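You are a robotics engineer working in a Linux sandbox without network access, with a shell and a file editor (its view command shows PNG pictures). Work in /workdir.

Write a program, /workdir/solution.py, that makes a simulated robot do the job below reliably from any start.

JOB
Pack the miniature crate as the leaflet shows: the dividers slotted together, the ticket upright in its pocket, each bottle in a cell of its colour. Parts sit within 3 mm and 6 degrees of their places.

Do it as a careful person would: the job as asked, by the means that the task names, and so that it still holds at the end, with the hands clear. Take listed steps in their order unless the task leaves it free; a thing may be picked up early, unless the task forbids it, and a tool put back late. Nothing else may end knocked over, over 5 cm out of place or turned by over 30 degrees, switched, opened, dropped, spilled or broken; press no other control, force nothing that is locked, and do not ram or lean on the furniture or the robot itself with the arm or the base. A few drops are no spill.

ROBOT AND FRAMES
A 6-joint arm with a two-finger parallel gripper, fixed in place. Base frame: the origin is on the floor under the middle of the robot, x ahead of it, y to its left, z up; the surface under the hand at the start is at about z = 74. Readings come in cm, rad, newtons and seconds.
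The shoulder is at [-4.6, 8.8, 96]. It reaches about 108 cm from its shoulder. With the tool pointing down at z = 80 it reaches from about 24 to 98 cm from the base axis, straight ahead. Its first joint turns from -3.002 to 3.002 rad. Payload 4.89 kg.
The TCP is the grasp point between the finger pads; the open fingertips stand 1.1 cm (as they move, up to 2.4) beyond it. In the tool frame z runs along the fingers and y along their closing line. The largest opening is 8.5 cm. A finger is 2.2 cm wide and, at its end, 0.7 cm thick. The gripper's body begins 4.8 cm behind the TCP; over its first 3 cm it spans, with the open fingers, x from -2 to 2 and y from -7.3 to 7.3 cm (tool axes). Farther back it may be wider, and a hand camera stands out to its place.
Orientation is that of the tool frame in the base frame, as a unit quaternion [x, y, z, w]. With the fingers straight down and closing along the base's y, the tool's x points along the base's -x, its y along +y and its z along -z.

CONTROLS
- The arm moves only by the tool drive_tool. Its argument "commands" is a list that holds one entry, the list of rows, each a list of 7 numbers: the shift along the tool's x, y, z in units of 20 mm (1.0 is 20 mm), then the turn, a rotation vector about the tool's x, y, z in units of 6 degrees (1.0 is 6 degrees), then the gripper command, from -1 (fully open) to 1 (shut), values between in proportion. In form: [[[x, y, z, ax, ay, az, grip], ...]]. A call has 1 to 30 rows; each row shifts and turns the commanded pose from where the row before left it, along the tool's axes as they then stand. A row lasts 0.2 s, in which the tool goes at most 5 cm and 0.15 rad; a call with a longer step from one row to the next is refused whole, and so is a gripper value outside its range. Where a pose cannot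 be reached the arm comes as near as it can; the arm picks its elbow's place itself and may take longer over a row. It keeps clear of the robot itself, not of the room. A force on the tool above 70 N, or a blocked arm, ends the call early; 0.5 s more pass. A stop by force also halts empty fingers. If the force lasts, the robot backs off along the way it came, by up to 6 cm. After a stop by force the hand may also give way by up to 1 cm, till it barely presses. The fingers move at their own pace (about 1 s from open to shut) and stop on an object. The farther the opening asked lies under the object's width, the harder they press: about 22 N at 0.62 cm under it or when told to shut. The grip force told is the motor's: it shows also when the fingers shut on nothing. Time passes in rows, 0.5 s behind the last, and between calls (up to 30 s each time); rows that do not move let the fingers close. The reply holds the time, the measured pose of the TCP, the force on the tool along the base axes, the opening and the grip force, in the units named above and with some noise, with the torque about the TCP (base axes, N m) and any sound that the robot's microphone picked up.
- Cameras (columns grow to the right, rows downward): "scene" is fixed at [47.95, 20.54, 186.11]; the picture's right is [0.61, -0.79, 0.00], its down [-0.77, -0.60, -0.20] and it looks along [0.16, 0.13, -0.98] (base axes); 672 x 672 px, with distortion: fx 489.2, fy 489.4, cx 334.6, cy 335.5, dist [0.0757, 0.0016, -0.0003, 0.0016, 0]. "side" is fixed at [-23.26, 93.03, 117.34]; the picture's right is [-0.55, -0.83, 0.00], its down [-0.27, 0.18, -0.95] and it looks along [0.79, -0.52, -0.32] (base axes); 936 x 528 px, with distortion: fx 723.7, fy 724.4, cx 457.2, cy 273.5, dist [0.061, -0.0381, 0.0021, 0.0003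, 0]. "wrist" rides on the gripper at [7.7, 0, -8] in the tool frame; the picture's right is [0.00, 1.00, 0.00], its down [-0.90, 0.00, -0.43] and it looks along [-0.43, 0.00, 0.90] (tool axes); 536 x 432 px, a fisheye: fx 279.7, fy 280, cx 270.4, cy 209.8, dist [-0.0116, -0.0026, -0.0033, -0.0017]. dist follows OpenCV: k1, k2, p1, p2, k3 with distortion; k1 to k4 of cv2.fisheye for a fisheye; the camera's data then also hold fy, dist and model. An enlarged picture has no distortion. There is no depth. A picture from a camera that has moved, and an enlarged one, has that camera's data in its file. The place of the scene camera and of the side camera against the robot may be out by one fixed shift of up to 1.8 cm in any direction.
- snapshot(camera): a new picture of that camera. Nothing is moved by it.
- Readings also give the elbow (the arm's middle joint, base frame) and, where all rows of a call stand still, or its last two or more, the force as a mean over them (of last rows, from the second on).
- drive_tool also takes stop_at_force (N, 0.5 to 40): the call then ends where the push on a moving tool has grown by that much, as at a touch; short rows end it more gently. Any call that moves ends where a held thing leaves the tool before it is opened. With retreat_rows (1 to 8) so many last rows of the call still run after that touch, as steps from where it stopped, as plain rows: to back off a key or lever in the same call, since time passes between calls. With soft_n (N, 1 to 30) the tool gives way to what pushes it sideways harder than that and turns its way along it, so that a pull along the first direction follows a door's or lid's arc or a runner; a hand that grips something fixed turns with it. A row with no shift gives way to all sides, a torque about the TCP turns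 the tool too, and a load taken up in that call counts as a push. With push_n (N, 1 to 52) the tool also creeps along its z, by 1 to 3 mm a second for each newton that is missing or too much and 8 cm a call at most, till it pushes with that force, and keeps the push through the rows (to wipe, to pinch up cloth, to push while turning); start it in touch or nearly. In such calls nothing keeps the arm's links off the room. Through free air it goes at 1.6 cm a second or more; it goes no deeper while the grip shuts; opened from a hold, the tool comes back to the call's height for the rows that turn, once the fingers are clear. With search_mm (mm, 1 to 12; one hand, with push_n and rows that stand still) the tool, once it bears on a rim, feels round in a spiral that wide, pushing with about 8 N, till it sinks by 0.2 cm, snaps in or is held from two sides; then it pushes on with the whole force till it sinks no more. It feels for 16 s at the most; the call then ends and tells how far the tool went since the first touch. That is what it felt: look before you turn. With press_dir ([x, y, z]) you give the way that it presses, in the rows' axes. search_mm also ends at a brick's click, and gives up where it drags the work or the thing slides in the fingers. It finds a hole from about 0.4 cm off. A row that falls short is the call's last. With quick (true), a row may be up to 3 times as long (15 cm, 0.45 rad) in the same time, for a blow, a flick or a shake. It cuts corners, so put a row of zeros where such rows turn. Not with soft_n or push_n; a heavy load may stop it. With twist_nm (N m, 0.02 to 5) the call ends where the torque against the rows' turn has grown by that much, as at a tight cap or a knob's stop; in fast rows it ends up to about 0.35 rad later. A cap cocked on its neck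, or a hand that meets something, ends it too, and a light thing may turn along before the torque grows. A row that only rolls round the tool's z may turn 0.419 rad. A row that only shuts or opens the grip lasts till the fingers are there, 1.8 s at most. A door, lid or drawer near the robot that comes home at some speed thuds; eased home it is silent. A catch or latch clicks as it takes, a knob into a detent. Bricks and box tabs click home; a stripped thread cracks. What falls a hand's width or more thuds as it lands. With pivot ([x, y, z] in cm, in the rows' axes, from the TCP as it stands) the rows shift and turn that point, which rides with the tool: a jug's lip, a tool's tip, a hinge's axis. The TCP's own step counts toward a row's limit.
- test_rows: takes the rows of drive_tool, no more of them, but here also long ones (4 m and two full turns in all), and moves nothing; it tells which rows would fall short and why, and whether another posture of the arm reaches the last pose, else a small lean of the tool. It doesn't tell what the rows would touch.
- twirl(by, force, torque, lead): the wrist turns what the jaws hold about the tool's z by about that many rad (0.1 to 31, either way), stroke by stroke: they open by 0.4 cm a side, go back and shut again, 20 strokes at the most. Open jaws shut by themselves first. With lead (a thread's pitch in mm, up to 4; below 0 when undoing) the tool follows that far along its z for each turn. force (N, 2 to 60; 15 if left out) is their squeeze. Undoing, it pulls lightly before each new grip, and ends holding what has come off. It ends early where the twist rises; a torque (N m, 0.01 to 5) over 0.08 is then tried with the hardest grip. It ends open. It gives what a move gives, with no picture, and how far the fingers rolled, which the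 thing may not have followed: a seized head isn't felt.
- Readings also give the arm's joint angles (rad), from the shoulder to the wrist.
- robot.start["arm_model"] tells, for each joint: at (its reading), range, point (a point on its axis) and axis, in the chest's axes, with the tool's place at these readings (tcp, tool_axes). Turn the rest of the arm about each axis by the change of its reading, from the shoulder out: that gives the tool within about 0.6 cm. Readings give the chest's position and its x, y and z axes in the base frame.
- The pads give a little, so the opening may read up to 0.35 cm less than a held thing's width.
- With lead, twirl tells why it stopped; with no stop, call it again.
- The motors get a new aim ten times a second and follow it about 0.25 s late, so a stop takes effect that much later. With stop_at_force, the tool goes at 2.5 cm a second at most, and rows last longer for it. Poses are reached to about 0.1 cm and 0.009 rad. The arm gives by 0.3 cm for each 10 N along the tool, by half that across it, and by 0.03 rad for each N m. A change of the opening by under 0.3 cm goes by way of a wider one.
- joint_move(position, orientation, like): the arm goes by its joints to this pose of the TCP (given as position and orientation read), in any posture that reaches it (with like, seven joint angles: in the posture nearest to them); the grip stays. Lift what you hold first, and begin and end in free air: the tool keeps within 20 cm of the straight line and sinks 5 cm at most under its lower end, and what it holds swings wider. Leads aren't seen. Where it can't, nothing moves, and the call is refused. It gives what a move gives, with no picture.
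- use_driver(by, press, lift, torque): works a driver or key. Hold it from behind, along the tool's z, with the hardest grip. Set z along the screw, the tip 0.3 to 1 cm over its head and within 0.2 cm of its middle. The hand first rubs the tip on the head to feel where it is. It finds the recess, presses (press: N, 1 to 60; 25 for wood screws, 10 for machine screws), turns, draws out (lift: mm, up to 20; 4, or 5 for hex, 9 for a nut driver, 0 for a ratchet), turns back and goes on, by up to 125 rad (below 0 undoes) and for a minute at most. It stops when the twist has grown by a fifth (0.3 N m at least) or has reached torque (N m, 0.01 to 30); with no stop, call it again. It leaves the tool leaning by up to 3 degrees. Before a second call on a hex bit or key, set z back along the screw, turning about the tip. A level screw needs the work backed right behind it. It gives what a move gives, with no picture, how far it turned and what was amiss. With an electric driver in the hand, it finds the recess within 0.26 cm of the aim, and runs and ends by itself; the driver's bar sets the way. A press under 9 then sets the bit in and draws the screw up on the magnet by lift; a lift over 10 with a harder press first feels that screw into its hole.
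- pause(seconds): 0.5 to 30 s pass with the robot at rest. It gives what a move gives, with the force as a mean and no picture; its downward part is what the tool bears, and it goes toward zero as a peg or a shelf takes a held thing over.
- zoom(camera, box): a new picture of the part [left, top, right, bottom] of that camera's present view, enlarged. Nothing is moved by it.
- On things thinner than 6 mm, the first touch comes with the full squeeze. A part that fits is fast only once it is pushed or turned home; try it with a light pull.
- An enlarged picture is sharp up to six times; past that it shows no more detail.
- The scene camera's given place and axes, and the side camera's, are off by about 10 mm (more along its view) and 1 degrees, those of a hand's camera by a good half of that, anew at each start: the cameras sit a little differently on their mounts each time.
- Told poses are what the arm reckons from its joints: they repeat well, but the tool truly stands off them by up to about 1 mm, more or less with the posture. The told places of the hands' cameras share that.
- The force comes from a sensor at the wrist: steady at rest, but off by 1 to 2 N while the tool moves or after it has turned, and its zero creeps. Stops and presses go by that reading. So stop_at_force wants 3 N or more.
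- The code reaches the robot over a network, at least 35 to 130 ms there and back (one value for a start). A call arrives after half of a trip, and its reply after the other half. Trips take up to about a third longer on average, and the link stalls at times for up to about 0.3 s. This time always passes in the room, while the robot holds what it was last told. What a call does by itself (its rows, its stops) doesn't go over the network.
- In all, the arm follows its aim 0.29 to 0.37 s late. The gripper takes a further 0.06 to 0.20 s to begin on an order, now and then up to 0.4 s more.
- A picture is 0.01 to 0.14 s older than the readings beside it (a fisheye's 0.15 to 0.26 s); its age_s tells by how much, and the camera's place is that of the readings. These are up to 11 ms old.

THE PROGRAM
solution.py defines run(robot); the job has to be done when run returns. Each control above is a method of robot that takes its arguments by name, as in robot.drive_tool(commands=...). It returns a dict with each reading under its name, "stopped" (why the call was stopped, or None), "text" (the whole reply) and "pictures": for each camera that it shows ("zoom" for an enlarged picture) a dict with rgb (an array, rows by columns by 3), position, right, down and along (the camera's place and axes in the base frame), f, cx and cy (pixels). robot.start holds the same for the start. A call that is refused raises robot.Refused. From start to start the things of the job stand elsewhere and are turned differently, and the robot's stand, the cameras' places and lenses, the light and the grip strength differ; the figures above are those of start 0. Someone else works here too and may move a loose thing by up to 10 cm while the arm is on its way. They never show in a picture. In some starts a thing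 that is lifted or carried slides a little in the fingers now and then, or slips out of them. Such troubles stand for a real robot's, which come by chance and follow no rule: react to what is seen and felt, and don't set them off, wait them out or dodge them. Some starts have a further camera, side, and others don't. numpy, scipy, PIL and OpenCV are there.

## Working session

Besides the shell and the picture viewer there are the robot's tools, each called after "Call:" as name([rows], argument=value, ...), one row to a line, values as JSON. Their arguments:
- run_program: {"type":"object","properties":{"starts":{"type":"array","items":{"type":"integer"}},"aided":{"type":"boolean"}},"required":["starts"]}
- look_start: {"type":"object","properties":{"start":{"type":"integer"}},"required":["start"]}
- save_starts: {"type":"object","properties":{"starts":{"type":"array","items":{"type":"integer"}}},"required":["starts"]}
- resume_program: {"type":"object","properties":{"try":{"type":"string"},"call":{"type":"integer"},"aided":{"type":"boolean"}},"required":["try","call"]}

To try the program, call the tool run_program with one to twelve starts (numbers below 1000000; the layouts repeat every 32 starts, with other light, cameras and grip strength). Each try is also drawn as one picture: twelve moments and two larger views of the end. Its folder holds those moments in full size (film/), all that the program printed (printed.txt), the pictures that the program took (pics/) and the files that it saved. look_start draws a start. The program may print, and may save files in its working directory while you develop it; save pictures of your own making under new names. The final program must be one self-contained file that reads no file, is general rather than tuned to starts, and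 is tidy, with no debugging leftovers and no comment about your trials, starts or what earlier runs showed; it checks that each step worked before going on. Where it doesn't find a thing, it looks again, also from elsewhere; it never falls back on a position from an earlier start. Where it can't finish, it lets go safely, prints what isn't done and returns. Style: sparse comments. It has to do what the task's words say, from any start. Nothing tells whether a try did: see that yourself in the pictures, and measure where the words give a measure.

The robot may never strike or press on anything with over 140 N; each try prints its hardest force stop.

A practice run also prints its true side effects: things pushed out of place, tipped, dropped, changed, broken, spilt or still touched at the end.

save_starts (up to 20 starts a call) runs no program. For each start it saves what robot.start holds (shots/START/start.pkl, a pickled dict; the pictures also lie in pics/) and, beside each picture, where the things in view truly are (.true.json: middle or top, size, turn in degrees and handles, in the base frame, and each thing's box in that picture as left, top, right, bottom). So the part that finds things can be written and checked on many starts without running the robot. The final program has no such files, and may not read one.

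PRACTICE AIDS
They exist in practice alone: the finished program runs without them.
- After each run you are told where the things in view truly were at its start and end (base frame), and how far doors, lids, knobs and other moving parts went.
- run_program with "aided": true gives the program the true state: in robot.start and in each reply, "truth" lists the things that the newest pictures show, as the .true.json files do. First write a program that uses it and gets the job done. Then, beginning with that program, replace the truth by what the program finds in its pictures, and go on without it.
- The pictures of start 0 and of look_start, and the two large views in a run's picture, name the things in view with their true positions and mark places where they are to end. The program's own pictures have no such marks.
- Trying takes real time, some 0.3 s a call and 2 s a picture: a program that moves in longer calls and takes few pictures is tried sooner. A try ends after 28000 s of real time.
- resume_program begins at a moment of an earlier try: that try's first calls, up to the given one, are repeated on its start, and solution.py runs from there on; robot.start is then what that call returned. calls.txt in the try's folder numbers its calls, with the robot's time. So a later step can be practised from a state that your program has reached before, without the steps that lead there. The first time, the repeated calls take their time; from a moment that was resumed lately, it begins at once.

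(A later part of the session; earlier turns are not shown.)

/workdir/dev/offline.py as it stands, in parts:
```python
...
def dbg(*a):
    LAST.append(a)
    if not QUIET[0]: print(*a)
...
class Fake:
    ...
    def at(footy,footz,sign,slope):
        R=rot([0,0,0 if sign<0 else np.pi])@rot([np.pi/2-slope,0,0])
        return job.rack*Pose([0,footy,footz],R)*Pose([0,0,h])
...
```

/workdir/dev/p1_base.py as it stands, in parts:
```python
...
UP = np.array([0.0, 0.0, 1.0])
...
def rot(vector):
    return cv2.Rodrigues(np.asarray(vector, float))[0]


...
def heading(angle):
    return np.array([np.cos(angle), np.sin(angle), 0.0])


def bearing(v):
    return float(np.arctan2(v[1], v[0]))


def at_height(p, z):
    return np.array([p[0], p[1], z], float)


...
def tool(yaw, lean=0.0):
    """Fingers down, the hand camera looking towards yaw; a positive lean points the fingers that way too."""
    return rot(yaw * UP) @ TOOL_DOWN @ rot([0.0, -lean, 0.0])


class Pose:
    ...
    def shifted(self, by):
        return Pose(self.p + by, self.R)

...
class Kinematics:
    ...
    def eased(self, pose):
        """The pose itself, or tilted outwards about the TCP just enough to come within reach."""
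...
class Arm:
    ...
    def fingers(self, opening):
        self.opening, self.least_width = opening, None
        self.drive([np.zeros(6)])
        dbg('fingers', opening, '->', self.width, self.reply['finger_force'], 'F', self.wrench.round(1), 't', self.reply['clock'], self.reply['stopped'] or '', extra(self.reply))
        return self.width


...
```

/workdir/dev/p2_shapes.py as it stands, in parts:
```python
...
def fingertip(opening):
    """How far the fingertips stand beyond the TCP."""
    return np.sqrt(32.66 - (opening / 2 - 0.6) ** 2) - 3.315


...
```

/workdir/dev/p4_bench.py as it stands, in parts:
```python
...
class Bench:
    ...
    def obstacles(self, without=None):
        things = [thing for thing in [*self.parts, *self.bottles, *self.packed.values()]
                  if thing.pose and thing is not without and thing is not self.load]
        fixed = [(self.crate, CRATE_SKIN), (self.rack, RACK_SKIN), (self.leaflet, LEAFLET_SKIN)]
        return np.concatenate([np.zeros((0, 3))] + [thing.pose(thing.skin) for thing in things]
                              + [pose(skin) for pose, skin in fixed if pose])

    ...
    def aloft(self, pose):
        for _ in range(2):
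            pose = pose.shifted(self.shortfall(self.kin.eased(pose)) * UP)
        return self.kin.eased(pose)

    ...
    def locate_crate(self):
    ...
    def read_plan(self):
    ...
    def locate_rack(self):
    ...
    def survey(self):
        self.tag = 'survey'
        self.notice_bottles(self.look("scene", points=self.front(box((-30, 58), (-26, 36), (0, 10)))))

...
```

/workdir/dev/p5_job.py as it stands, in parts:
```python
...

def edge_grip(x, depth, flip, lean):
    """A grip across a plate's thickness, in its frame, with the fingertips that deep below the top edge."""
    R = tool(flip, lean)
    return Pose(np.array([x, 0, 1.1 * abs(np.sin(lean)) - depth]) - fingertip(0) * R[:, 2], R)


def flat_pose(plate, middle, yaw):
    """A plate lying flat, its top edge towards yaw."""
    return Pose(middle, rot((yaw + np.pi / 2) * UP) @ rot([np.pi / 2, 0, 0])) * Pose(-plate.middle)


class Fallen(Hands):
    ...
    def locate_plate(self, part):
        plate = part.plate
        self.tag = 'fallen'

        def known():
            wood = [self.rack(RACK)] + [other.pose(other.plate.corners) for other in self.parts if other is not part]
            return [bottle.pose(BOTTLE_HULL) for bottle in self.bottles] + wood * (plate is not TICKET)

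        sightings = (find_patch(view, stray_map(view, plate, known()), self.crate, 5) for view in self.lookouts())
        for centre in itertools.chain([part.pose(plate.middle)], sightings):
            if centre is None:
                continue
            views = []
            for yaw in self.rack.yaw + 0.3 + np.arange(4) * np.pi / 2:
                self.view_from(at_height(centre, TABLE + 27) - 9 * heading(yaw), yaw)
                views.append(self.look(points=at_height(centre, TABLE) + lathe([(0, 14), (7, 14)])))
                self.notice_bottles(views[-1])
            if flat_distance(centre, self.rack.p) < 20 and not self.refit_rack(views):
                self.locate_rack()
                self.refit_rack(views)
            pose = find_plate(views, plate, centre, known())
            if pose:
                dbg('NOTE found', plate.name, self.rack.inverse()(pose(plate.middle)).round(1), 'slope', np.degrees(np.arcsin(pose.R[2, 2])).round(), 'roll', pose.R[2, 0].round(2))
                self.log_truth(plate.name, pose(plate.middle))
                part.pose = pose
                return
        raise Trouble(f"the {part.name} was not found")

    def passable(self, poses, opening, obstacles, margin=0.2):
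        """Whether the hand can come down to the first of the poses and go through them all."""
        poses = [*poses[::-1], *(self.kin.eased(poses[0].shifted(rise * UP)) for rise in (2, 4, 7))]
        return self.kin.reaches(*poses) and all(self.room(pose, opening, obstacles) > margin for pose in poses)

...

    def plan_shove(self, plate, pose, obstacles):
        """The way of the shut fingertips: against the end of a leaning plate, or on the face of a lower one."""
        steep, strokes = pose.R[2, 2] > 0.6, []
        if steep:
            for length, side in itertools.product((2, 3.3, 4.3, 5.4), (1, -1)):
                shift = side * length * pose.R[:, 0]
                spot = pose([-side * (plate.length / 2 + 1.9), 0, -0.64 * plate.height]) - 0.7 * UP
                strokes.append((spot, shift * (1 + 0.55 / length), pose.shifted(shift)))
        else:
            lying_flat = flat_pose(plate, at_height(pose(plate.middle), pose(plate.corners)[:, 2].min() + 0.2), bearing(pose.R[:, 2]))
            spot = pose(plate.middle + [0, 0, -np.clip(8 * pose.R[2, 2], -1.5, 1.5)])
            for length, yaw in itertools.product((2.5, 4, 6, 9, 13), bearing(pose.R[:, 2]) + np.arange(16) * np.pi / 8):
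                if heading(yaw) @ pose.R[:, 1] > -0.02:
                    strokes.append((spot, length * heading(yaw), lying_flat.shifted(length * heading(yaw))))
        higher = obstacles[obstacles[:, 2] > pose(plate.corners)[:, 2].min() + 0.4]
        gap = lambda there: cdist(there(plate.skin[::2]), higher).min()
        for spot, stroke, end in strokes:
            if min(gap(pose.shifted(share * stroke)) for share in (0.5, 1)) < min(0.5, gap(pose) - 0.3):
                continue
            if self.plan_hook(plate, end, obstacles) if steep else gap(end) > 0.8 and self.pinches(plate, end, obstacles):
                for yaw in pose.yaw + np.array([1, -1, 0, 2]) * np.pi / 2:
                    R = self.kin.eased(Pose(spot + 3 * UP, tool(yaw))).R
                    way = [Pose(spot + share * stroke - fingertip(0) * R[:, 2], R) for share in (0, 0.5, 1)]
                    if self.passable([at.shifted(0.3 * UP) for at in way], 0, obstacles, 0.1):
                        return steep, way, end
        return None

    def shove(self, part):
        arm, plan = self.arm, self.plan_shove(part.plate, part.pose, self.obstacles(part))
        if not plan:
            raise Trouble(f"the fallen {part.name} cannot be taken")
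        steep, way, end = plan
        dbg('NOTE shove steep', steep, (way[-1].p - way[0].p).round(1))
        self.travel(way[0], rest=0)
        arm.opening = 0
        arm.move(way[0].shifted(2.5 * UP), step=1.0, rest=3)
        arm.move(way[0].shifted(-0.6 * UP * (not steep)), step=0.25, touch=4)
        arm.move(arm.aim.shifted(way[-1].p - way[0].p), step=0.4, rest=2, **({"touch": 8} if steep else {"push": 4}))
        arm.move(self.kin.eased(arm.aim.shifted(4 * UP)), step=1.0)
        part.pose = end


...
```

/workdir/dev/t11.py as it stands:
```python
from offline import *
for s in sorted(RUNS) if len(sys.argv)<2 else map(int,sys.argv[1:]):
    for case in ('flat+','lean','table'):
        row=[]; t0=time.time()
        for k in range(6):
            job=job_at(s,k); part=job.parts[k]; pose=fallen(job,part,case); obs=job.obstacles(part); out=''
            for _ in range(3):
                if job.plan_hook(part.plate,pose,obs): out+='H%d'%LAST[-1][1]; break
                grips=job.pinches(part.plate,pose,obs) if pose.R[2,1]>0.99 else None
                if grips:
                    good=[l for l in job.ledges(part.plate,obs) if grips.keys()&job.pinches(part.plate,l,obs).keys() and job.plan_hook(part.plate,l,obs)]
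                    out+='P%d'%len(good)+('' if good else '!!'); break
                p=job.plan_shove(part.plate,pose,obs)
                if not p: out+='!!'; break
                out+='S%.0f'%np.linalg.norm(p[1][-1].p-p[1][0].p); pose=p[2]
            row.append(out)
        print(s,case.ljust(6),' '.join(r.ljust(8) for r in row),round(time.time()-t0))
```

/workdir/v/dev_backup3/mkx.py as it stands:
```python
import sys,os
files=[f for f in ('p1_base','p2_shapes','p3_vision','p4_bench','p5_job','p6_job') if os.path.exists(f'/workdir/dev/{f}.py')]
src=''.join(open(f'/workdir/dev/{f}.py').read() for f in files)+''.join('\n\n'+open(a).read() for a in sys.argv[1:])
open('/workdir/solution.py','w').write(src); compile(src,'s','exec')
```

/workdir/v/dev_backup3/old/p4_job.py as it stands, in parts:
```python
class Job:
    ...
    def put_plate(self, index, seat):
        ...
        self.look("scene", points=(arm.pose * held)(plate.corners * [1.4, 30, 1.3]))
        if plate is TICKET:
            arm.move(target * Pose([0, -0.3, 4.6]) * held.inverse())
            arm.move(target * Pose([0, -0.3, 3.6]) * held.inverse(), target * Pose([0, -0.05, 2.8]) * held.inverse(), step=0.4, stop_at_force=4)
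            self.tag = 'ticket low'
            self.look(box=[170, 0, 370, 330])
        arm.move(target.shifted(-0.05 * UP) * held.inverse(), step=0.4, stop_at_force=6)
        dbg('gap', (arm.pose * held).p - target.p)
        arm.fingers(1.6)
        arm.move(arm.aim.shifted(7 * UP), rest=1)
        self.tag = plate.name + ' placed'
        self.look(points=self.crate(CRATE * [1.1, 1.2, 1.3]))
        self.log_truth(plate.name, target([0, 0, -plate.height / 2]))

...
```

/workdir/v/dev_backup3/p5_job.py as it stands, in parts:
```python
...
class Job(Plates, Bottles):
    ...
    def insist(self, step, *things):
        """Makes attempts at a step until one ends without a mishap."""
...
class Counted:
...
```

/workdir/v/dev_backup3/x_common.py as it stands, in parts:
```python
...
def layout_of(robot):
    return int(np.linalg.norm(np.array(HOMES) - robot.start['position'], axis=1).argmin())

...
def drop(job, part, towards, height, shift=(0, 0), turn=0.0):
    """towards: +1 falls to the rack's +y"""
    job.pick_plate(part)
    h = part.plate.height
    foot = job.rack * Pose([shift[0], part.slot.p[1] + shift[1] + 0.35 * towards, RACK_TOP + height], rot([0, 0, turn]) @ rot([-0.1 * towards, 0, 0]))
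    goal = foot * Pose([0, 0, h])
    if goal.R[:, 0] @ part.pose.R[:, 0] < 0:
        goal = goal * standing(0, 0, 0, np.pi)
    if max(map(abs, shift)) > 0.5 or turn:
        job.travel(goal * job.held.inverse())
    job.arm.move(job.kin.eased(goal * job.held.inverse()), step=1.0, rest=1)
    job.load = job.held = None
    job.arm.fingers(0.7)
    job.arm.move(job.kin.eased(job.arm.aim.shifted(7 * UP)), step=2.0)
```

View /workdir/v/a.png

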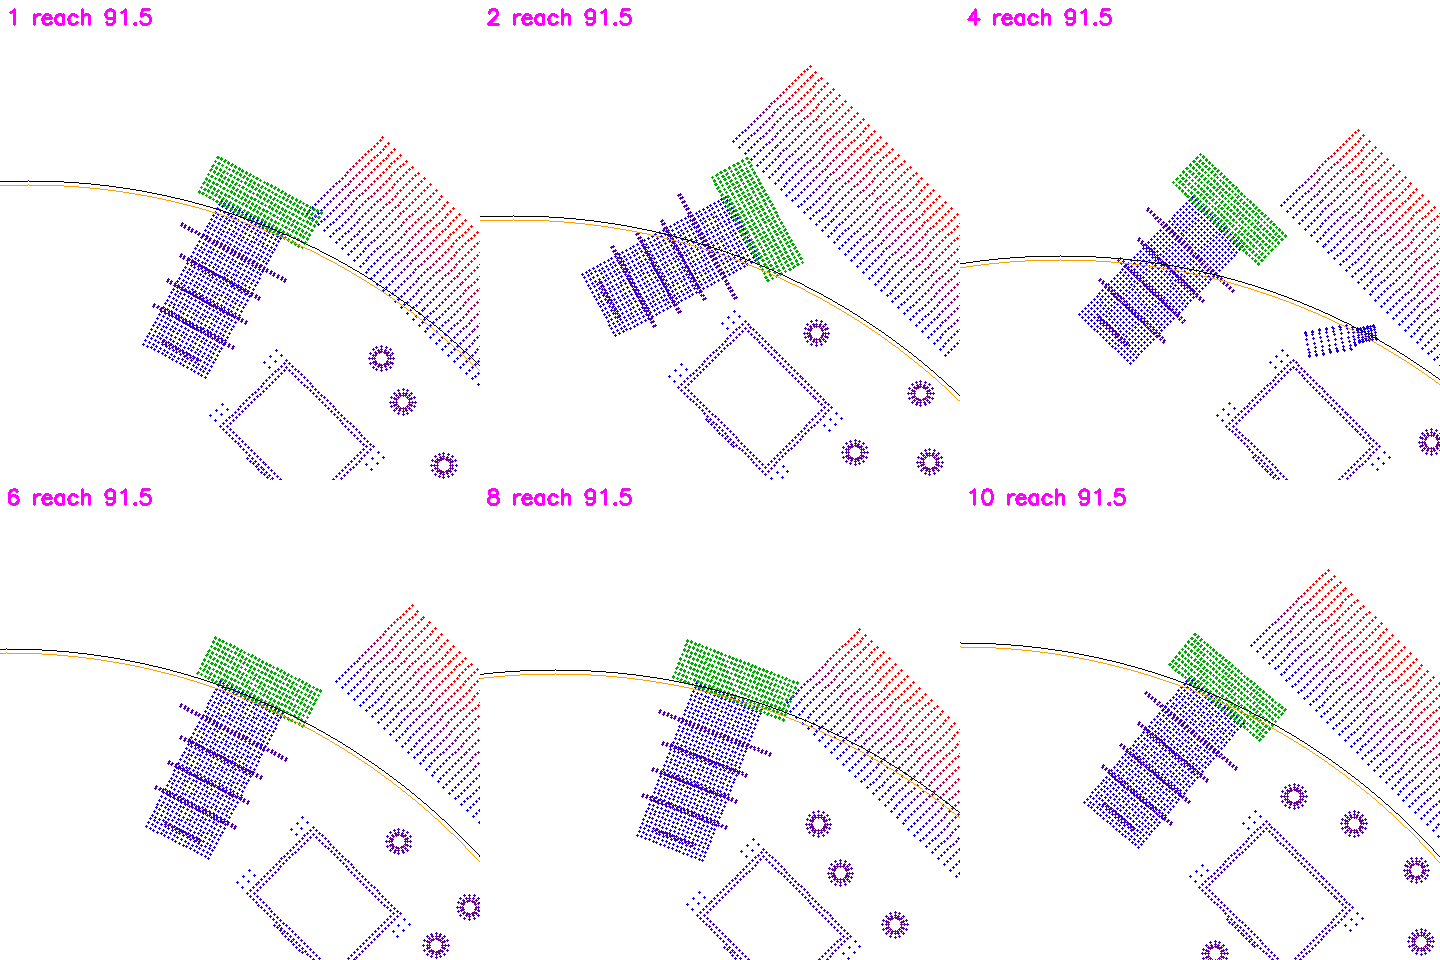

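```bash
cd /workdir/dev && python3 - <<'EOF'
s=open('p5_job.py').read()
a=s.index('    def plan_shove'); b=s.index('    def shove(')
s=s[:a]+'''    def strokes(self, plate, pose):
        """Pushes of the shut fingertips, against the end of a steep plate or on the face of a low one:
        where they start, how far they go and where the plate ends."""
        if pose.R[2, 2] > STEEP:
            for length, side in itertools.product((2, 3.3, 4.3, 5.4), (1, -1)):
                spot = pose([-side * (plate.length / 2 + 1.9), 0, -0.64 * plate.height]) - 0.7 * UP
                yield spot, side * (length + 0.55) * pose.R[:, 0], pose.shifted(side * length * pose.R[:, 0])
        else:
            flat = flat_pose(plate, at_height(pose(plate.middle), pose(plate.corners)[:, 2].min() + 0.2), bearing(pose.R[:, 2]))
            spot = pose(plate.middle - np.clip(8 * pose.R[2, 2], -1.5, 1.5) * UP)
            ways = [heading(flat.yaw + turn) for turn in np.arange(16) * np.pi / 8]
            for length, way in itertools.product((2.5, 4, 6, 9, 12, 16), sorted(ways, key=lambda way: way @ (spot - self.kin.foot))):
                if way @ pose.R[:, 1] > -0.02:
                    yield spot, length * way, flat.shifted(length * way)

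    def plan_shove(self, plate, pose, obstacles):
        """The shortest stroke after which the plate can be taken, or else a long one that gets it clear."""
        higher = obstacles[obstacles[:, 2] > pose(plate.corners)[:, 2].min() + 0.4]
        gap = lambda there: cdist(there(plate.skin[::2]), higher).min()
        takeable = self.plan_hook if pose.R[2, 2] > STEEP else self.pinches
        for far, (spot, stroke, end) in itertools.product((False, True), self.strokes(plate, pose)):
            if (min(gap(pose.shifted(share * stroke)) for share in (0.25, 0.5, 0.75, 1)) > min(0.5, gap(pose) - 0.3)
                    and (np.linalg.norm(stroke) > 15 if far else takeable(plate, end, obstacles))):
                for yaw in pose.yaw + np.array([1, -1, 0, 2]) * np.pi / 2:
                    tips = [spot + share * stroke for share in (0, 0.5, 1)]
                    R = max((self.kin.eased(Pose(tip + 3 * UP, tool(yaw))).R for tip in tips), key=lambda R: R[2, 2])
                    way = [Pose(tip - fingertip(0) * R[:, 2], R) for tip in tips]
                    if self.passable([at.shifted(0.8 * UP) for at in way], 0, obstacles, 0.1):
                        return way, end
        return None

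'''+s[b:]
s=s.replace("        steep, way, end = plan\n","        (way, end), steep = plan, part.pose.R[2, 2] > STEEP\n")
s=s.replace("def edge_grip(x","STEEP = 0.6\n\n\ndef edge_grip(x")
open('p5_job.py','w').write(s)
s=open('t11.py').read().replace("p[1][-1].p-p[1][0].p); pose=p[2]","p[0][-1].p-p[0][0].p); pose=p[1]").replace("range(6)","range(2)").replace("range(3)","range(4)")
open('t11.py','w').write(s)
s=open('x_common.py').read().replace('rot([-0.1 * towards, 0, 0])','rot([-0.25 * towards, 0, 0])').replace('fingers(0.7)','fingers(1.6)')
open('x_common.py','w').write(s)
EOF
timeout 500 python3 t11.py 1 2 4 6 8 10
cat > x_drop.py <<'EOF'
CASES = {0: (0, -1, 0.5), 1: (0, 1, 1.5), 2: (2, -1, 1.0), 4: (3, 1, 1.0), 7: (1, 1, 0.5, (0, 6), 0.5), 9: (5, -1, 2.0),
         3: (5, 1, 1.0), 5: (1, 1, 1.0), 6: (4, -1, 0.6), 8: (2, 1, 0.6), 10: (1, -1, 0.6), 11: (2, 1, 1.0, (-12, 0), 0.6),
         12: (4, 1, 3.0), 13: (0, 1, 0.5), 14: (3, -1, 0.5), 15: (5, 1, 0.5, (-11, 2), 1.0)}

def run(robot):
    case = CASES[layout_of(robot)]
    robot = Counted(robot)
    job = Job(robot)
    try:
        job.locate_crate(); plan = job.read_plan(); job.locate_rack(); job.survey()
        for part in job.parts[:case[0]]:
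            job.insist(job.fit_plate, part)
        part = job.parts[case[0]]
        drop(job, part, *case[1:])
        print('dropped', part.name, 'call', robot.calls)
        job.insist(job.fit_plate, part)
        print('RECOVERED')
    except Exception:
        import traceback
        dbg(traceback.format_exc())
        print(traceback.format_exc()[-300:])
EOF
python3 mkx.py x_common.py x_drop.py
```

```text
1 flat+  S16S9P18 P5       8
1 lean   S4H0     S3H0     1
1 table  S16S12P18 S12P5    14
2 flat+  S9P9     S3P3     4
2 lean   S4H0     S3H0     2
2 table  S16S6P9  S9P3     12
4 flat+  S16S3P10 S6P3     6
4 lean   S4H0     S3H0     1
4 table  !!       !!       12
6 flat+  S16S4P17 P5       7
6 lean   S4H0     S3H0     2
6 table  S16S2P17 S12P5    12
8 flat+  S16S6P17 P5       7
8 lean   S4H0     S3H0     2
8 table  S16S3P17 S9P5     10
10 flat+  S9P16    P5       4
10 lean   S4H0     S3H0     2
10 table  S12P17   S9P4     8
```

Call:
run_program(starts=[0,5,7], aided=true)

```text
start 0: the program ran to its end; ended at 176 s after 91 calls; force stops 0; side effects: none; picture: runs/015_start0/film.png
truly, at the start (base frame, cm): long divider middle [41.2, 72.3, 77.6], turned -21.0 degrees; long divider middle [42.6, 76.1, 77.6], turned -21.0 degrees; short divider middle [37.0, 61.1, 77.6], turned -21.0 degrees; short divider middle [38.4, 64.8, 77.6], turned -21.0 degrees; short divider middle [39.8, 68.6, 77.6], turned -21.0 degrees; batch ticket middle [35.7, 57.4, 77.9], turned -21.0 degrees; round red miniature middle [89.4, 32.8, 78.9], turned 159.0 degrees; round blue miniature middle [73.4, 51.8, 78.9], turned -11.0 degrees; round white miniature middle [78.9, 29.4, 78.9], turned -180.0 degrees; round red miniature middle [78.5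, 43.3, 78.9], turned 129.0 degrees; round blue miniature middle [55.0, 28.8, 78.9], turned 65.0 degrees; round white miniature middle [84.3, 45.5, 78.9], turned 46.0 degrees; round red miniature middle [60.2, 15.7, 78.9], turned -170.0 degrees; round blue miniature middle [80.5, 17.8, 78.9], turned -119.0 degrees; round white miniature middle [68.2, 31.3, 78.9], turned 4.0 degrees; round red miniature middle [100.3, 43.3, 78.9], turned 10.0 degrees
truly, at the end (base frame, cm): long divider middle [41.4, 72.3, 77.6], turned -21.0 degrees; long divider middle [56.2, 53.5, 77.4], turned -45.0 degrees; short divider middle [37.1, 61.1, 77.6], turned -21.0 degrees; short divider middle [38.5, 64.8, 77.6], turned -21.0 degrees; short divider middle [40.0, 68.5, 77.6], turned -21.0 degrees; batch ticket middle [35.7, 57.3, 77.9], turned -21.0 degrees; round red miniature middle [89.4, 32.8, 78.9], turned 159.0 degrees; round blue miniature middle [73.4, 51.8, 78.9], turned -11.0 degrees; round white miniature middle [78.9, 29.4, 78.9], turned -180.0 degrees; round red miniature middle [78.5, 43.3, 78.9], turned 129.0 degrees; round blue miniature middle [55.0, 28.8, 78.9], turned 65.0 degrees; round white miniature middle [84.3, 45.5, 78.9], turned 46.0 degrees; round red miniature middle [60.2, 15.7, 78.9], turned -170.0 degrees; round blue miniature middle [80.5, 17.8, 78.9], turned -119.0 degrees; round white miniature middle [68.2, 31.3, 78.9], turned 4.0 degrees; round red miniature middle [100.3, 43.3, 78.9], turned 10.0 degrees
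dropped long divider call 34
RECOVERED

start 5: the program ran to its end; ended at 292 s after 147 calls; force stops 0; side effects: none; picture: runs/015_start5/film.png
truly, at the start (base frame, cm): long divider middle [29.4, 72.3, 77.6], turned -46.0 degrees; long divider middle [32.3, 75.1, 77.6], turned -46.0 degrees; short divider middle [20.7, 64.0, 77.6], turned -46.0 degrees; short divider middle [23.6, 66.8, 77.6], turned -46.0 degrees; short divider middle [26.5, 69.6, 77.6], turned -46.0 degrees; batch ticket middle [17.9, 61.3, 77.9], turned -46.0 degrees; round red miniature middle [61.2, 40.6, 78.9], turned -146.0 degrees; round blue miniature middle [87.7, 51.9, 78.9], turned -109.0 degrees; round white miniature middle [46.8, 39.2, 78.9], turned 14.0 degrees; round red miniature middle [69.2, 59.8, 78.9], turned 127.0 degrees; round blue miniature middle [38.3, 32.2, 78.9], turned -25.0 degrees; round white miniature middle [68.5, 44.3, 78.9], turned 5.0 degrees; round red miniature middle [61.8, 67.4, 78.9], turned 178.0 degrees; round blue miniature middle [78.6, 36.9, 78.9], turned -23.0 degrees; round white miniature middle [44.8, 73.1, 78.9], turned -16.0 degrees; round red miniature middle [60.4, 17.5, 78.9], turned -13.0 degrees
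truly, at the end (base frame, cm): long divider middle [49.9, 54.1, 77.4], turned 135.0 degrees; long divider middle [52.8, 57.0, 77.4], turned -45.0 degrees; short divider middle [20.9, 63.9, 77.6], turned -46.0 degrees; short divider middle [23.7, 66.7, 77.6], turned -46.0 degrees; short divider middle [26.6, 69.5, 77.6], turned -46.0 degrees; batch ticket middle [17.9, 61.3, 77.9], turned -46.0 degrees; round red miniature middle [61.2, 40.6, 78.9], turned -146.0 degrees; round blue miniature middle [87.7, 51.9, 78.9], turned -109.0 degrees; round white miniature middle [46.8, 39.2, 78.9], turned 14.0 degrees; round red miniature middle [69.2, 59.8, 78.9], turned 127.0 degrees; round blue miniature middle [38.3, 32.2, 78.9], turned -25.0 degrees; round white miniature middle [68.5, 44.3, 78.9], turned 5.0 degrees; round red miniature middle [61.8, 67.4, 78.9], turned 178.0 degrees; round blue miniature middle [78.6, 36.9, 78.9], turned -23.0 degrees; round white miniature middle [44.8, 73.1, 78.9], turned -16.0 degrees; round red miniature middle [60.4, 17.5, 78.9], turned -13.0 degrees
dropped long divider call 68
Trying again: the fingers missed the fallen long divider.
RECOVERED

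start 7: the program ran to its end; ended at 499 s after 226 calls; force stops 0; side effects: none; picture: runs/015_start7/film.png
truly, at the start (base frame, cm): long divider middle [30.2, 66.6, 77.6], turned -48.0 degrees; long divider middle [33.2, 69.3, 77.6], turned -48.0 degrees; short divider middle [21.2, 58.6, 77.6], turned -48.0 degrees; short divider middle [24.2, 61.3, 77.6], turned -48.0 degrees; short divider middle [27.2, 64.0, 77.6], turned -48.0 degrees; batch ticket middle [18.3, 56.1, 77.9], turned -48.0 degrees; round red miniature middle [61.3, 37.1, 78.9], turned -168.0 degrees; round blue miniature middle [73.9, 40.4, 78.9], turned 42.0 degrees; round white miniature middle [53.6, 23.9, 78.9], turned -155.0 degrees; round red miniature middle [50.7, 57.1, 78.9], turned 47.0 degrees; round blue miniature middle [51.4, 17.2, 78.9], turned -175.0 degrees; round white miniature middle [55.0, 33.0, 78.9], turned -125.0 degrees; round red miniature middle [88.9, 42.0, 78.9], turned -22.0 degrees; round blue miniature middle [74.8, 22.8, 78.9], turned -46.0 degrees; round white miniature middle [59.2, 51.1, 78.9], turned 40.0 degrees; round red miniature middle [36.9, 34.5, 78.9], turned -41.0 degrees
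truly, at the end (base frame, cm): long divider middle [42.7, 47.1, 77.4], turned 135.0 degrees; long divider middle [45.7, 49.9, 77.4], turned -45.0 degrees; short divider middle [21.4, 58.4, 77.6], turned -49.0 degrees; short divider middle [24.4, 61.0, 77.6], turned -48.0 degrees; short divider middle [27.5, 63.7, 77.6], turned -48.0 degrees; batch ticket middle [18.2, 56.0, 77.9], turned -48.0 degrees; round red miniature middle [61.3, 37.1, 78.9], turned -168.0 degrees; round blue miniature middle [73.9, 40.4, 78.9], turned 42.0 degrees; round white miniature middle [53.6, 23.9, 78.9], turned -155.0 degrees; round red miniature middle [50.7, 57.1, 78.9], turned 47.0 degrees; round blue miniature middle [51.4, 17.2, 78.9], turned -175.0 degrees; round white miniature middle [55.0, 33.0, 78.9], turned -125.0 degrees; round red miniature middle [88.9, 42.0, 78.9], turned -22.0 degrees; round blue miniature middle [74.8, 22.8, 78.9], turned -46.0 degrees; round white miniature middle [59.2, 51.1, 78.9], turned 40.0 degrees; round red miniature middle [36.9, 34.5, 78.9], turned -41.0 degrees
dropped long divider call 65
Trying again: the fingers missed the fallen long divider.
Trying again: the fingers missed the fallen long divider.
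Trying again: the fingers missed the fallen long divider.
Trying again: the fingers missed the fallen long divider.
Trying again: the fingers missed the fallen long divider.
RECOVERED
```

```bash
cd /workdir/dev; for s in 0 5 7; do echo == $s; grep -nE "^(NOTE|MISHAP|hook plan|rack refit|held|gap|seated)|truth long" /workdir/runs/015_start$s/log.txt | cut -c1-150 | tail -45; done
```

```text
== 0
50:    truth long divider [42.6, 76.1, 77.6] off [-0.16 -0.01  0.01] yaw -21.0 tilt 0
76:rack refit [-0.18  0.01  0.    0.    0.   -0.  ] 0.59
79:NOTE found long divider [0.1 8.1 4.2] slope 46.0 roll -0.0
80:    truth long divider [42.0, 74.2, 78.3] off [-0.12 -0.03  0.13] yaw -21.0 tilt 44
81:hook plan rise 0.0 x 7.2 lean 0 depth 2.1 opening 1.6
82:NOTE shove steep True [ 3.6 -1.3 -0. ]
106:rack refit [ 0.12  0.01  0.    0.    0.   -0.01] 0.61
109:NOTE found long divider [3.1 8.  4.2] slope 46.0 roll 0.01
110:    truth long divider [45.1, 73.0, 78.3] off [-0.05 -0.03  0.09] yaw -21.0 tilt 44
111:hook plan rise 0.0 x 7.2 lean 0 depth 2.1 opening 1.6
112:NOTE hook
125:NOTE regrip -0.09
133:held long divider [ 0.105  0.071 -0.12  -0.002  0.    -0.   ] 1.0
134:    truth long divider [62.7, 47.2, 89.7] off [-0.09  0.01  0.02] yaw -45.0 tilt 0
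162:gap 0.07138923259857677
169:seated long divider [-0.015 -0.008 -0.072  0.     0.01   0.001] 0.95 1.0
170:    truth long divider [56.2, 53.5, 77.4] off [-0.19  0.06  0.  ] yaw -45.0 tilt 0
== 5
58:    truth long divider [32.3, 75.1, 77.6] off [ 0.24 -0.1   0.  ] yaw -46.0 tilt 0
67:held long divider [ 0.018 -0.006  0.008 -0.004 -0.    -0.003] 1.0
68:    truth long divider [46.4, 63.2, 89.8] off [ 0.17 -0.07 -0.08] yaw -45.0 tilt 0
96:gap 0.041660157299517664
103:seated long divider [-0.003  0.062 -0.087  0.     0.001  0.001] 0.97 1.0
104:    truth long divider [52.8, 57.0, 77.4] off [ 0.26 -0.11  0.  ] yaw -45.0 tilt 0
110:    truth long divider [29.4, 72.3, 77.6] off [ 0.19 -0.12  0.01] yaw -46.0 tilt 0
135:rack refit [-0.21  0.9   0.    0.    0.    0.  ] 0.43
138:NOTE found long divider [0.2 8.5 2.3] slope -1.0 roll 0.0
139:    truth long divider [32.0, 74.6, 76.3] off [ 0.21 -0.   -0.04] yaw -46.0 tilt 90
140:hook plan rise 30.0 x 0 lean 0 depth 2.1 opening 2.6
141:NOTE pinch; ledge [4.  0.  6.8] [-23.5  -8.6   6.8]
172:rack refit [-0.04 -0.93  0.    0.    0.    0.  ] 0.64
175:NOTE found long divider [3.9 0.8 6.7] slope -1.0 roll -0.01
176:    truth long divider [28.3, 65.9, 80.7] off [ 0.19 -0.05 -0.03] yaw -136.0 tilt 90
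177:hook plan rise 60.0 x 0 lean 0 depth 2.1 opening 5.7
178:NOTE hook
187:MISHAP the fingers missed the fallen long divider call 103
205:rack refit [-0.01  0.02  0.    0.    0.   -0.  ] 0.64
208:NOTE found long divider [3.6 0.8 6.7] slope -1.0 roll -0.01
209:    truth long divider [28.1, 66.1, 80.7] off [ 0.18 -0.07 -0.02] yaw -135.0 tilt 90
210:hook plan rise 45.0 x 0 lean -0.3 depth 1.6 opening 3.2
211:NOTE hook
225:NOTE regrip 1.35
233:held long divider [-0.    -0.015 -0.008 -0.007 -0.    -0.004] 1.0
234:    truth long divider [43.5, 60.3, 89.8] off [ 0.23 -0.06  0.02] yaw 135.0 tilt 0
262:gap 0.0316725735283967
269:seated long divider [ 0.001  0.017 -0.087  0.     0.003  0.001] 0.96 1.0
270:    truth long divider [49.9, 54.1, 77.4] off [ 0.23 -0.08  0.  ] yaw 135.0 tilt 0
== 7
146:MISHAP the fingers missed the fallen long divider call 79
165:rack refit [-0.   -0.02  0.    0.    0.    0.  ] 0.76
168:NOTE found long divider [-1.1 15.9  0.1] slope -0.0 roll 0.0
169:    truth long divider [36.8, 74.0, 74.1] off [ 0.11 -0.19 -0.04] yaw -33.0 tilt 90
170:hook plan rise 45.0 x 0 lean 0 depth 2.1 opening 3.7
171:NOTE pinch; ledge [4.  0.  6.8] [-19.2  -3.4   6.8]
180:MISHAP the fingers missed the fallen long divider call 96
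199:rack refit [-0.   -0.02  0.    0.    0.    0.  ] 0.72
202:NOTE found long divider [-1.1 15.9  0.1] slope -0.0 roll 0.0
203:    truth long divider [36.8, 74.0, 74.1] off [ 0.12 -0.18 -0.03] yaw -33.0 tilt 90
204:hook plan rise 45.0 x 0 lean 0 depth 2.1 opening 3.7
205:NOTE pinch; ledge [4.  0.  6.8] [-19.2  -3.4   6.8]
214:MISHAP the fingers missed the fallen long divider call 113
233:rack refit [-0.01 -0.    0.    0.    0.   -0.  ] 0.73
236:NOTE found long divider [-1.2 15.9  0.1] slope -0.0 roll 0.0
237:    truth long divider [36.8, 74.0, 74.1] off [ 0.12 -0.19 -0.05] yaw -33.0 tilt 90
238:hook plan rise 45.0 x 0 lean 0 depth 2.1 opening 3.7
239:NOTE pinch; ledge [4.  0.  6.8] [-19.2  -3.4   6.8]
248:MISHAP the fingers missed the fallen long divider call 130
267:rack refit [-0.01  0.02  0.    0.    0.   -0.  ] 0.75
270:NOTE found long divider [-1.2 16.   0.1] slope -0.0 roll 0.0
271:    truth long divider [36.8, 74.1, 74.1] off [ 0.06 -0.11 -0.03] yaw -34.0 tilt 90
272:hook plan rise 45.0 x 0 lean 0 depth 2.1 opening 3.7
273:NOTE pinch; ledge [4.  0.  6.8] [-19.2  -3.4   6.8]
282:MISHAP the fingers missed the fallen long divider call 147
301:rack refit [ 0.01 -0.03  0.    0.    0.    0.  ] 0.72
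304:NOTE found long divider [-1.1 15.7  0.2] slope -0.0 roll 0.0
305:    truth long divider [36.6, 73.8, 74.1] off [ 0.07 -0.2  -0.06] yaw -37.0 tilt 90
306:NOTE shove steep False [ 2.  -1.5  0. ]
330:rack refit [0.02 0.01 0.   0.   0.   0.  ] 0.78
333:NOTE found long divider [ 0.1 16.   0.1] slope -0.0 roll 0.0
334:    truth long divider [37.7, 73.2, 74.1] off [ 0.09 -0.12 -0.03] yaw -37.0 tilt 90
335:hook plan rise 45.0 x 0 lean 0 depth 2.1 opening 3.7
336:NOTE pinch; ledge [4.  0.  6.8] [-19.2  -3.4   6.8]
368:rack refit [ 0.    0.06  0.    0.    0.   -0.  ] 0.64
371:NOTE found long divider [ 3.9 -0.1  6.7] slope -0.0 roll 0.0
372:    truth long divider [28.2, 59.7, 80.7] off [ 0.07 -0.12 -0.03] yaw -138.0 tilt 90
373:hook plan rise 45.0 x 0 lean 0 depth 2.1 opening 3.7
374:NOTE hook
387:NOTE regrip 1.11
395:held long divider [-0.075  0.033  0.012  0.001  0.    -0.004] 1.0
396:    truth long divider [49.0, 40.8, 89.8] off [-0.01 -0.1   0.03] yaw 135.0 tilt 0
424:gap 0.0018006350638728463
431:seated long divider [-0.015 -0.022 -0.094  0.     0.014  0.003] 0.93 1.0
432:    truth long divider [42.7, 47.1, 77.4] off [ 0.02 -0.06  0.  ] yaw 135.0 tilt 0
```

```bash
cd /workdir/dev && sed -n '172,180p;274,282p;337,345p' /workdir/runs/015_start7/log.txt | cut -c1-260; echo; sed -n '179,187p;212,232p' /workdir/runs/015_start5/log.txt | cut -c1-290
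```

```text
route 0 3.0
move [38.54 73.74 89.6 ] miss [ 0.09  0.03 -0.03] [-0.     0.004 -0.032] F [ -0.1   0.7   1.2 -18.   -7.    5. ] w 8.47 0.1 t 160.2   
move [39.51 72.35 86.4 ] miss [ 0.1   0.01 -0.1 ] [ 0.002 -0.004 -0.034] F [-0.3 -0.1 -1.   1.  -2.  -2. ] w 8.47 0.1 t 164.4   
move [39.51 72.35 77.34] miss [ 0.03  0.04 -0.01] [ 0.    -0.003 -0.015] F [ 0.4 -0.  -0.  -1.  10.   3. ] w 6.88 0.1 t 167.1   
move [39.51 72.35 75.24] miss [0.04 0.06 1.65] [ 0.002 -0.004 -0.015] F [-0.6 -0.3 -0.2  3.  -7.  -4. ] w 6.88 0.1 t 168.8 stopped in row 6: the force on the tool changed by as much as was aske 3 
move [39.53 72.37 77.09] miss [0.01 0.04 0.02] [ 0.    -0.003 -0.015] F [-0.4 -0.2 -0.7  3.  -5.  -5. ] w 6.88 0.0 t 169.9   
fingers 0 -> 0.0 34.0 F [-0.2 -0.3 -0.9  3.   0.  -4. ] t 172.2   HELD long divider [-3.14  0.11  3.03] tilt 90 z [74.0, 74.3]
fingers 6.9 -> 6.88 0.0 F [-0.2 -0.4 -1.2  1.  -5.  -4. ] t 174.1  
MISHAP the fingers missed the fallen long divider call 96
route 0 3.0
move [38.53 73.74 89.61] miss [ 0.14 -0.04  0.02] [-0.     0.003 -0.035] F [  0.3   0.7   2.3 -17.   -4.    4. ] w 8.51 0.1 t 295.6   
move [39.54 72.34 86.41] miss [ 0.14  0.01 -0.11] [-0.    -0.004 -0.032] F [-0.4  0.  -0.5 -1.  -5.  -1. ] w 8.51 0.2 t 299.9   
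move [39.54 72.34 77.34] miss [ 0.05  0.06 -0.05] [-0.002 -0.003 -0.015] F [0.1 0.  0.2 4.  5.  1. ] w 6.92 0.0 t 302.6   
move [39.54 72.34 75.24] miss [0.05 0.08 1.09] [-0.002 -0.003 -0.015] F [-0.1  0.3 -1.1 -4.  -3.  -2. ] w 6.92 0.1 t 305.2 stopped in row 10: the force on the tool changed by as much as was ask 3 
move [39.56 72.36 76.53] miss [0.03 0.07 0.02] [-0.002 -0.003 -0.015] F [ 0.   0.1 -1.3 -1.   0.  -3. ] w 6.92 0.0 t 306.2   
fingers 0 -> 0.0 32.2 F [ 0.1  0.9  1.3 -3.   0.  -2. ] t 308.3   HELD long divider [-3.2   0.53  2.63] tilt 90 z [74.0, 74.3]
fingers 6.9 -> 6.95 0.0 F [-0.2  0.2 -0.8 -1.  -4.  -3. ] t 310.4  
MISHAP the fingers missed the fallen long divider call 147
route 0 3.0
move [39.81 72.42 89.61] miss [-0.02 -0.01 -0.09] [ 0.     0.001 -0.019] F [ -0.5   0.3   1.4  -7.  -10.    2. ] w 8.47 0.1 t 381.2   
move [40.31 71.33 86.42] miss [ 0.05 -0.05 -0.11] [-0.007  0.003 -0.014] F [-0.1 -0.5 -0.9 14.   6.  -4. ] w 8.47 0.1 t 385.5   
move [40.31 71.33 77.34] miss [ 0.03 -0.02 -0.06] [ 0.    -0.002 -0.014] F [ 0.4 -0.4 -1.3 14.  10.  -3. ] w 6.88 0.0 t 388.4   
move [40.31 71.33 75.24] miss [0.06 0.03 0.48] [ 0.003 -0.001 -0.004] F [-0.7 -0.8  0.8  5.  -8.  -2. ] w 6.88 0.1 t 391.8 stopped in row 14: the force on the tool changed by as much as was ask 3 
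move [40.32 71.32 75.92] miss [ 0.02  0.01 -0.  ] [ 0.    -0.002 -0.005] F [ 0.2  0.  -0.4 -1.   0.  -4. ] w 6.88 0.1 t 392.8   
fingers 0 -> 6.0 39.9 F [-0.  -0.4  1.6  1.   6.  -1. ] t 394.7   HELD long divider [-3.24  0.07  1.89] tilt 90 z [74.0, 74.3]
move [40.32 71.32 76.92] miss [ 0.01 -0.   -0.02] [ 0.003 -0.001 -0.005] F [ 0.4  0.2 -0.6 -3.   5.   0. ] w 6.0 39.7 t 396.0    HELD long divider [-3.23  0.04  1.91] tilt 90 z [74.9, 75.2]
route 0 3.0

route 0 3.0
move [30.28 63.79 88.78] miss [ 0.18 -0.03  0.01] [-0.005  0.017 -0.023] F [-0.3 -1.2 -1.8 21.   6.  -4. ] w 8.5 0.1 t 175.7   
move [30.28 63.79 85.16] miss [ 0.    0.01 -0.03] [-0.004  0.013 -0.015] F [-0.5 -1.3 -1.8 26.   1.  -6. ] w 5.81 0.0 t 177.8   
move [28.98 65.09 82.06] miss [ 0.01  0.04 -0.  ] [ 0.004  0.002 -0.006] F [ 0.5  0.6 -0.3 -5.   7.   5. ] w 5.81 0.1 t 180.4  4 
move [28.27 65.84 86.16] miss [-0.01 -0.02  0.04] [ 0.004  0.002 -0.006] F [ 0.1 -0.2 -0.1  3.   2.  -2. ] w 5.81 0.0 t 183.8  8 
fingers 0 -> 0.0 28.9 F [-0.  -0.1 -0.1  1.  -3.  -3. ] t 185.8   HELD long divider [-0.09 -2.48  4.86] tilt 90 z [80.6, 80.9]
fingers 5.737306695894641 -> 5.73 0.1 F [-0.2 -0.1 -0.   3.  -6.  -6. ] t 187.5  
move [29.53 64.59 89.17] miss [-0.01  0.02  0.08] [ 0.004  0.002 -0.006] F [-0.6  0.  -0.6  3.  -4.  -6. ] w 5.73 0.1 t 189.5   
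MISHAP the fingers missed the fallen long divider call 103
route 0 3.0
move [29.66 64.19 91.42] miss [ 0.18 -0.03 -0.04] [-0.004  0.01  -0.022] F [ -0.3   0.9   0.6 -13.   -3.   -2. ] w 8.5 0.0 t 217.8   
move [30.44 61.4  89.82] miss [ 0.22  0.03 -0.  ] [ 0.012 -0.019 -0.014] F [  0.3   3.4   4.1 -69.   -7.    1. ] w 8.5 0.0 t 223.2   
move [30.44 61.4  84.14] miss [ 0.16 -0.02  0.  ] [ 0.002 -0.01  -0.014] F [  0.7   3.2   4.1 -69.   -6.    3. ] w 3.24 0.0 t 225.5   
move [29.58 63.54 82.07] miss [-0.01  0.02 -0.01] [ 0.    -0.003 -0.008] F [-0.4  0.2  0.2 -2.  -6.  -5. ] w 3.24 0.0 t 227.9  4 
move [28.86 64.28 85.64] miss [-0.02 -0.03  0.04] [ 0.    -0.003 -0.008] F [-0.2 -0.1 -0.5  5.   0.  -5. ] w 3.28 0.1 t 231.1  8 
fingers 0 -> 0.35 32.4 F [-0.4  0.2  0.4  9.  26.  -1. ] t 232.8   HELD long divider [-0.59 -0.2   4.73] tilt 51 z [80.6, 84.6]
move [28.86 64.28 91.83] miss [-0.02 -0.05 -0.  ] [ 0.    -0.003 -0.008] F [-0.2  0.1 -0.5  2.   0.  -4. ] w 0.31 32.9 t 235.0    HELD long divider [-0.58 -0.07  4.72] tilt 47 z [86.4, 90.7]
  pic 39 scene fallen call 120
route 0 3.0
move [49.51 32.76 99.12] miss [-0.02  0.03 -0.01] [ 0.     0.001 -0.   ] F [-0.2 -2.4 -2.5 23.   0.   4. ] w 0.27 31.5 t 241.8    HELD long divider [-1.01 -0.06  5.35] tilt 3 z [90.4, 97.1]
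move [49.51 32.76 83.99] miss [-0.04  0.07 -0.01] [-0.001 -0.    -0.   ] F [-0.1 -3.  -1.9 33.   0.   4. ] w 0.27 31.6 t 245.2    HELD long divider [-0.98 -0.12  5.33] tilt 3 z [75.2, 82.0]
move [49.51 32.76 79.79] miss [-0.06  0.02  2.55] [-0.002  0.002 -0.   ] F [ 1.  -0.2  0.5  0.  12.  -3. ] w 0.27 32.2 t 247.6 stopped in row 9: the force on the tool changed by as much as was aske 3  HELD long divider [-0.89 -0.1   5.32] tilt 0 z [74.0, 80.0]
NOTE regrip 1.35
plan long divider [-0.    0.   -0.63] lean 0.0 tilt [0. 0. 0.]
fingers 0.75 -> 0.82 0.0 F [ 0.7 -0.2 -0.4 -3.  10.  -2. ] t 249.4  
move [49.02 32.26 79.37] miss [-0.04  0.05  0.02] [ 0.003 -0.001 -0.002] F [  0.4   0.7  -0.1 -12.    6.   -1. ] w 0.82 0.1 t 251.9   
fingers 0 -> 0.27 31.6 F [ 0.3  0.7 -0.2 -8.   7.  -2. ] t 253.3   HELD long divider [ 0.06 -0.09  2.38] tilt 0 z [74.0, 80.0]
route 0 3.0
move [43.33 60.42 92.17] miss [-0.03 -0.05 -0.01] [ 0.003 -0.003  0.002] F [  0.6   1.1   1.5 -20.    8.  -10. ] w 0.27 31.8 t 258.7    HELD long divider [ 0.2  -0.08  2.36] tilt 0 z [86.8, 92.8]
  pic 40 wrist long divider check call 128
```

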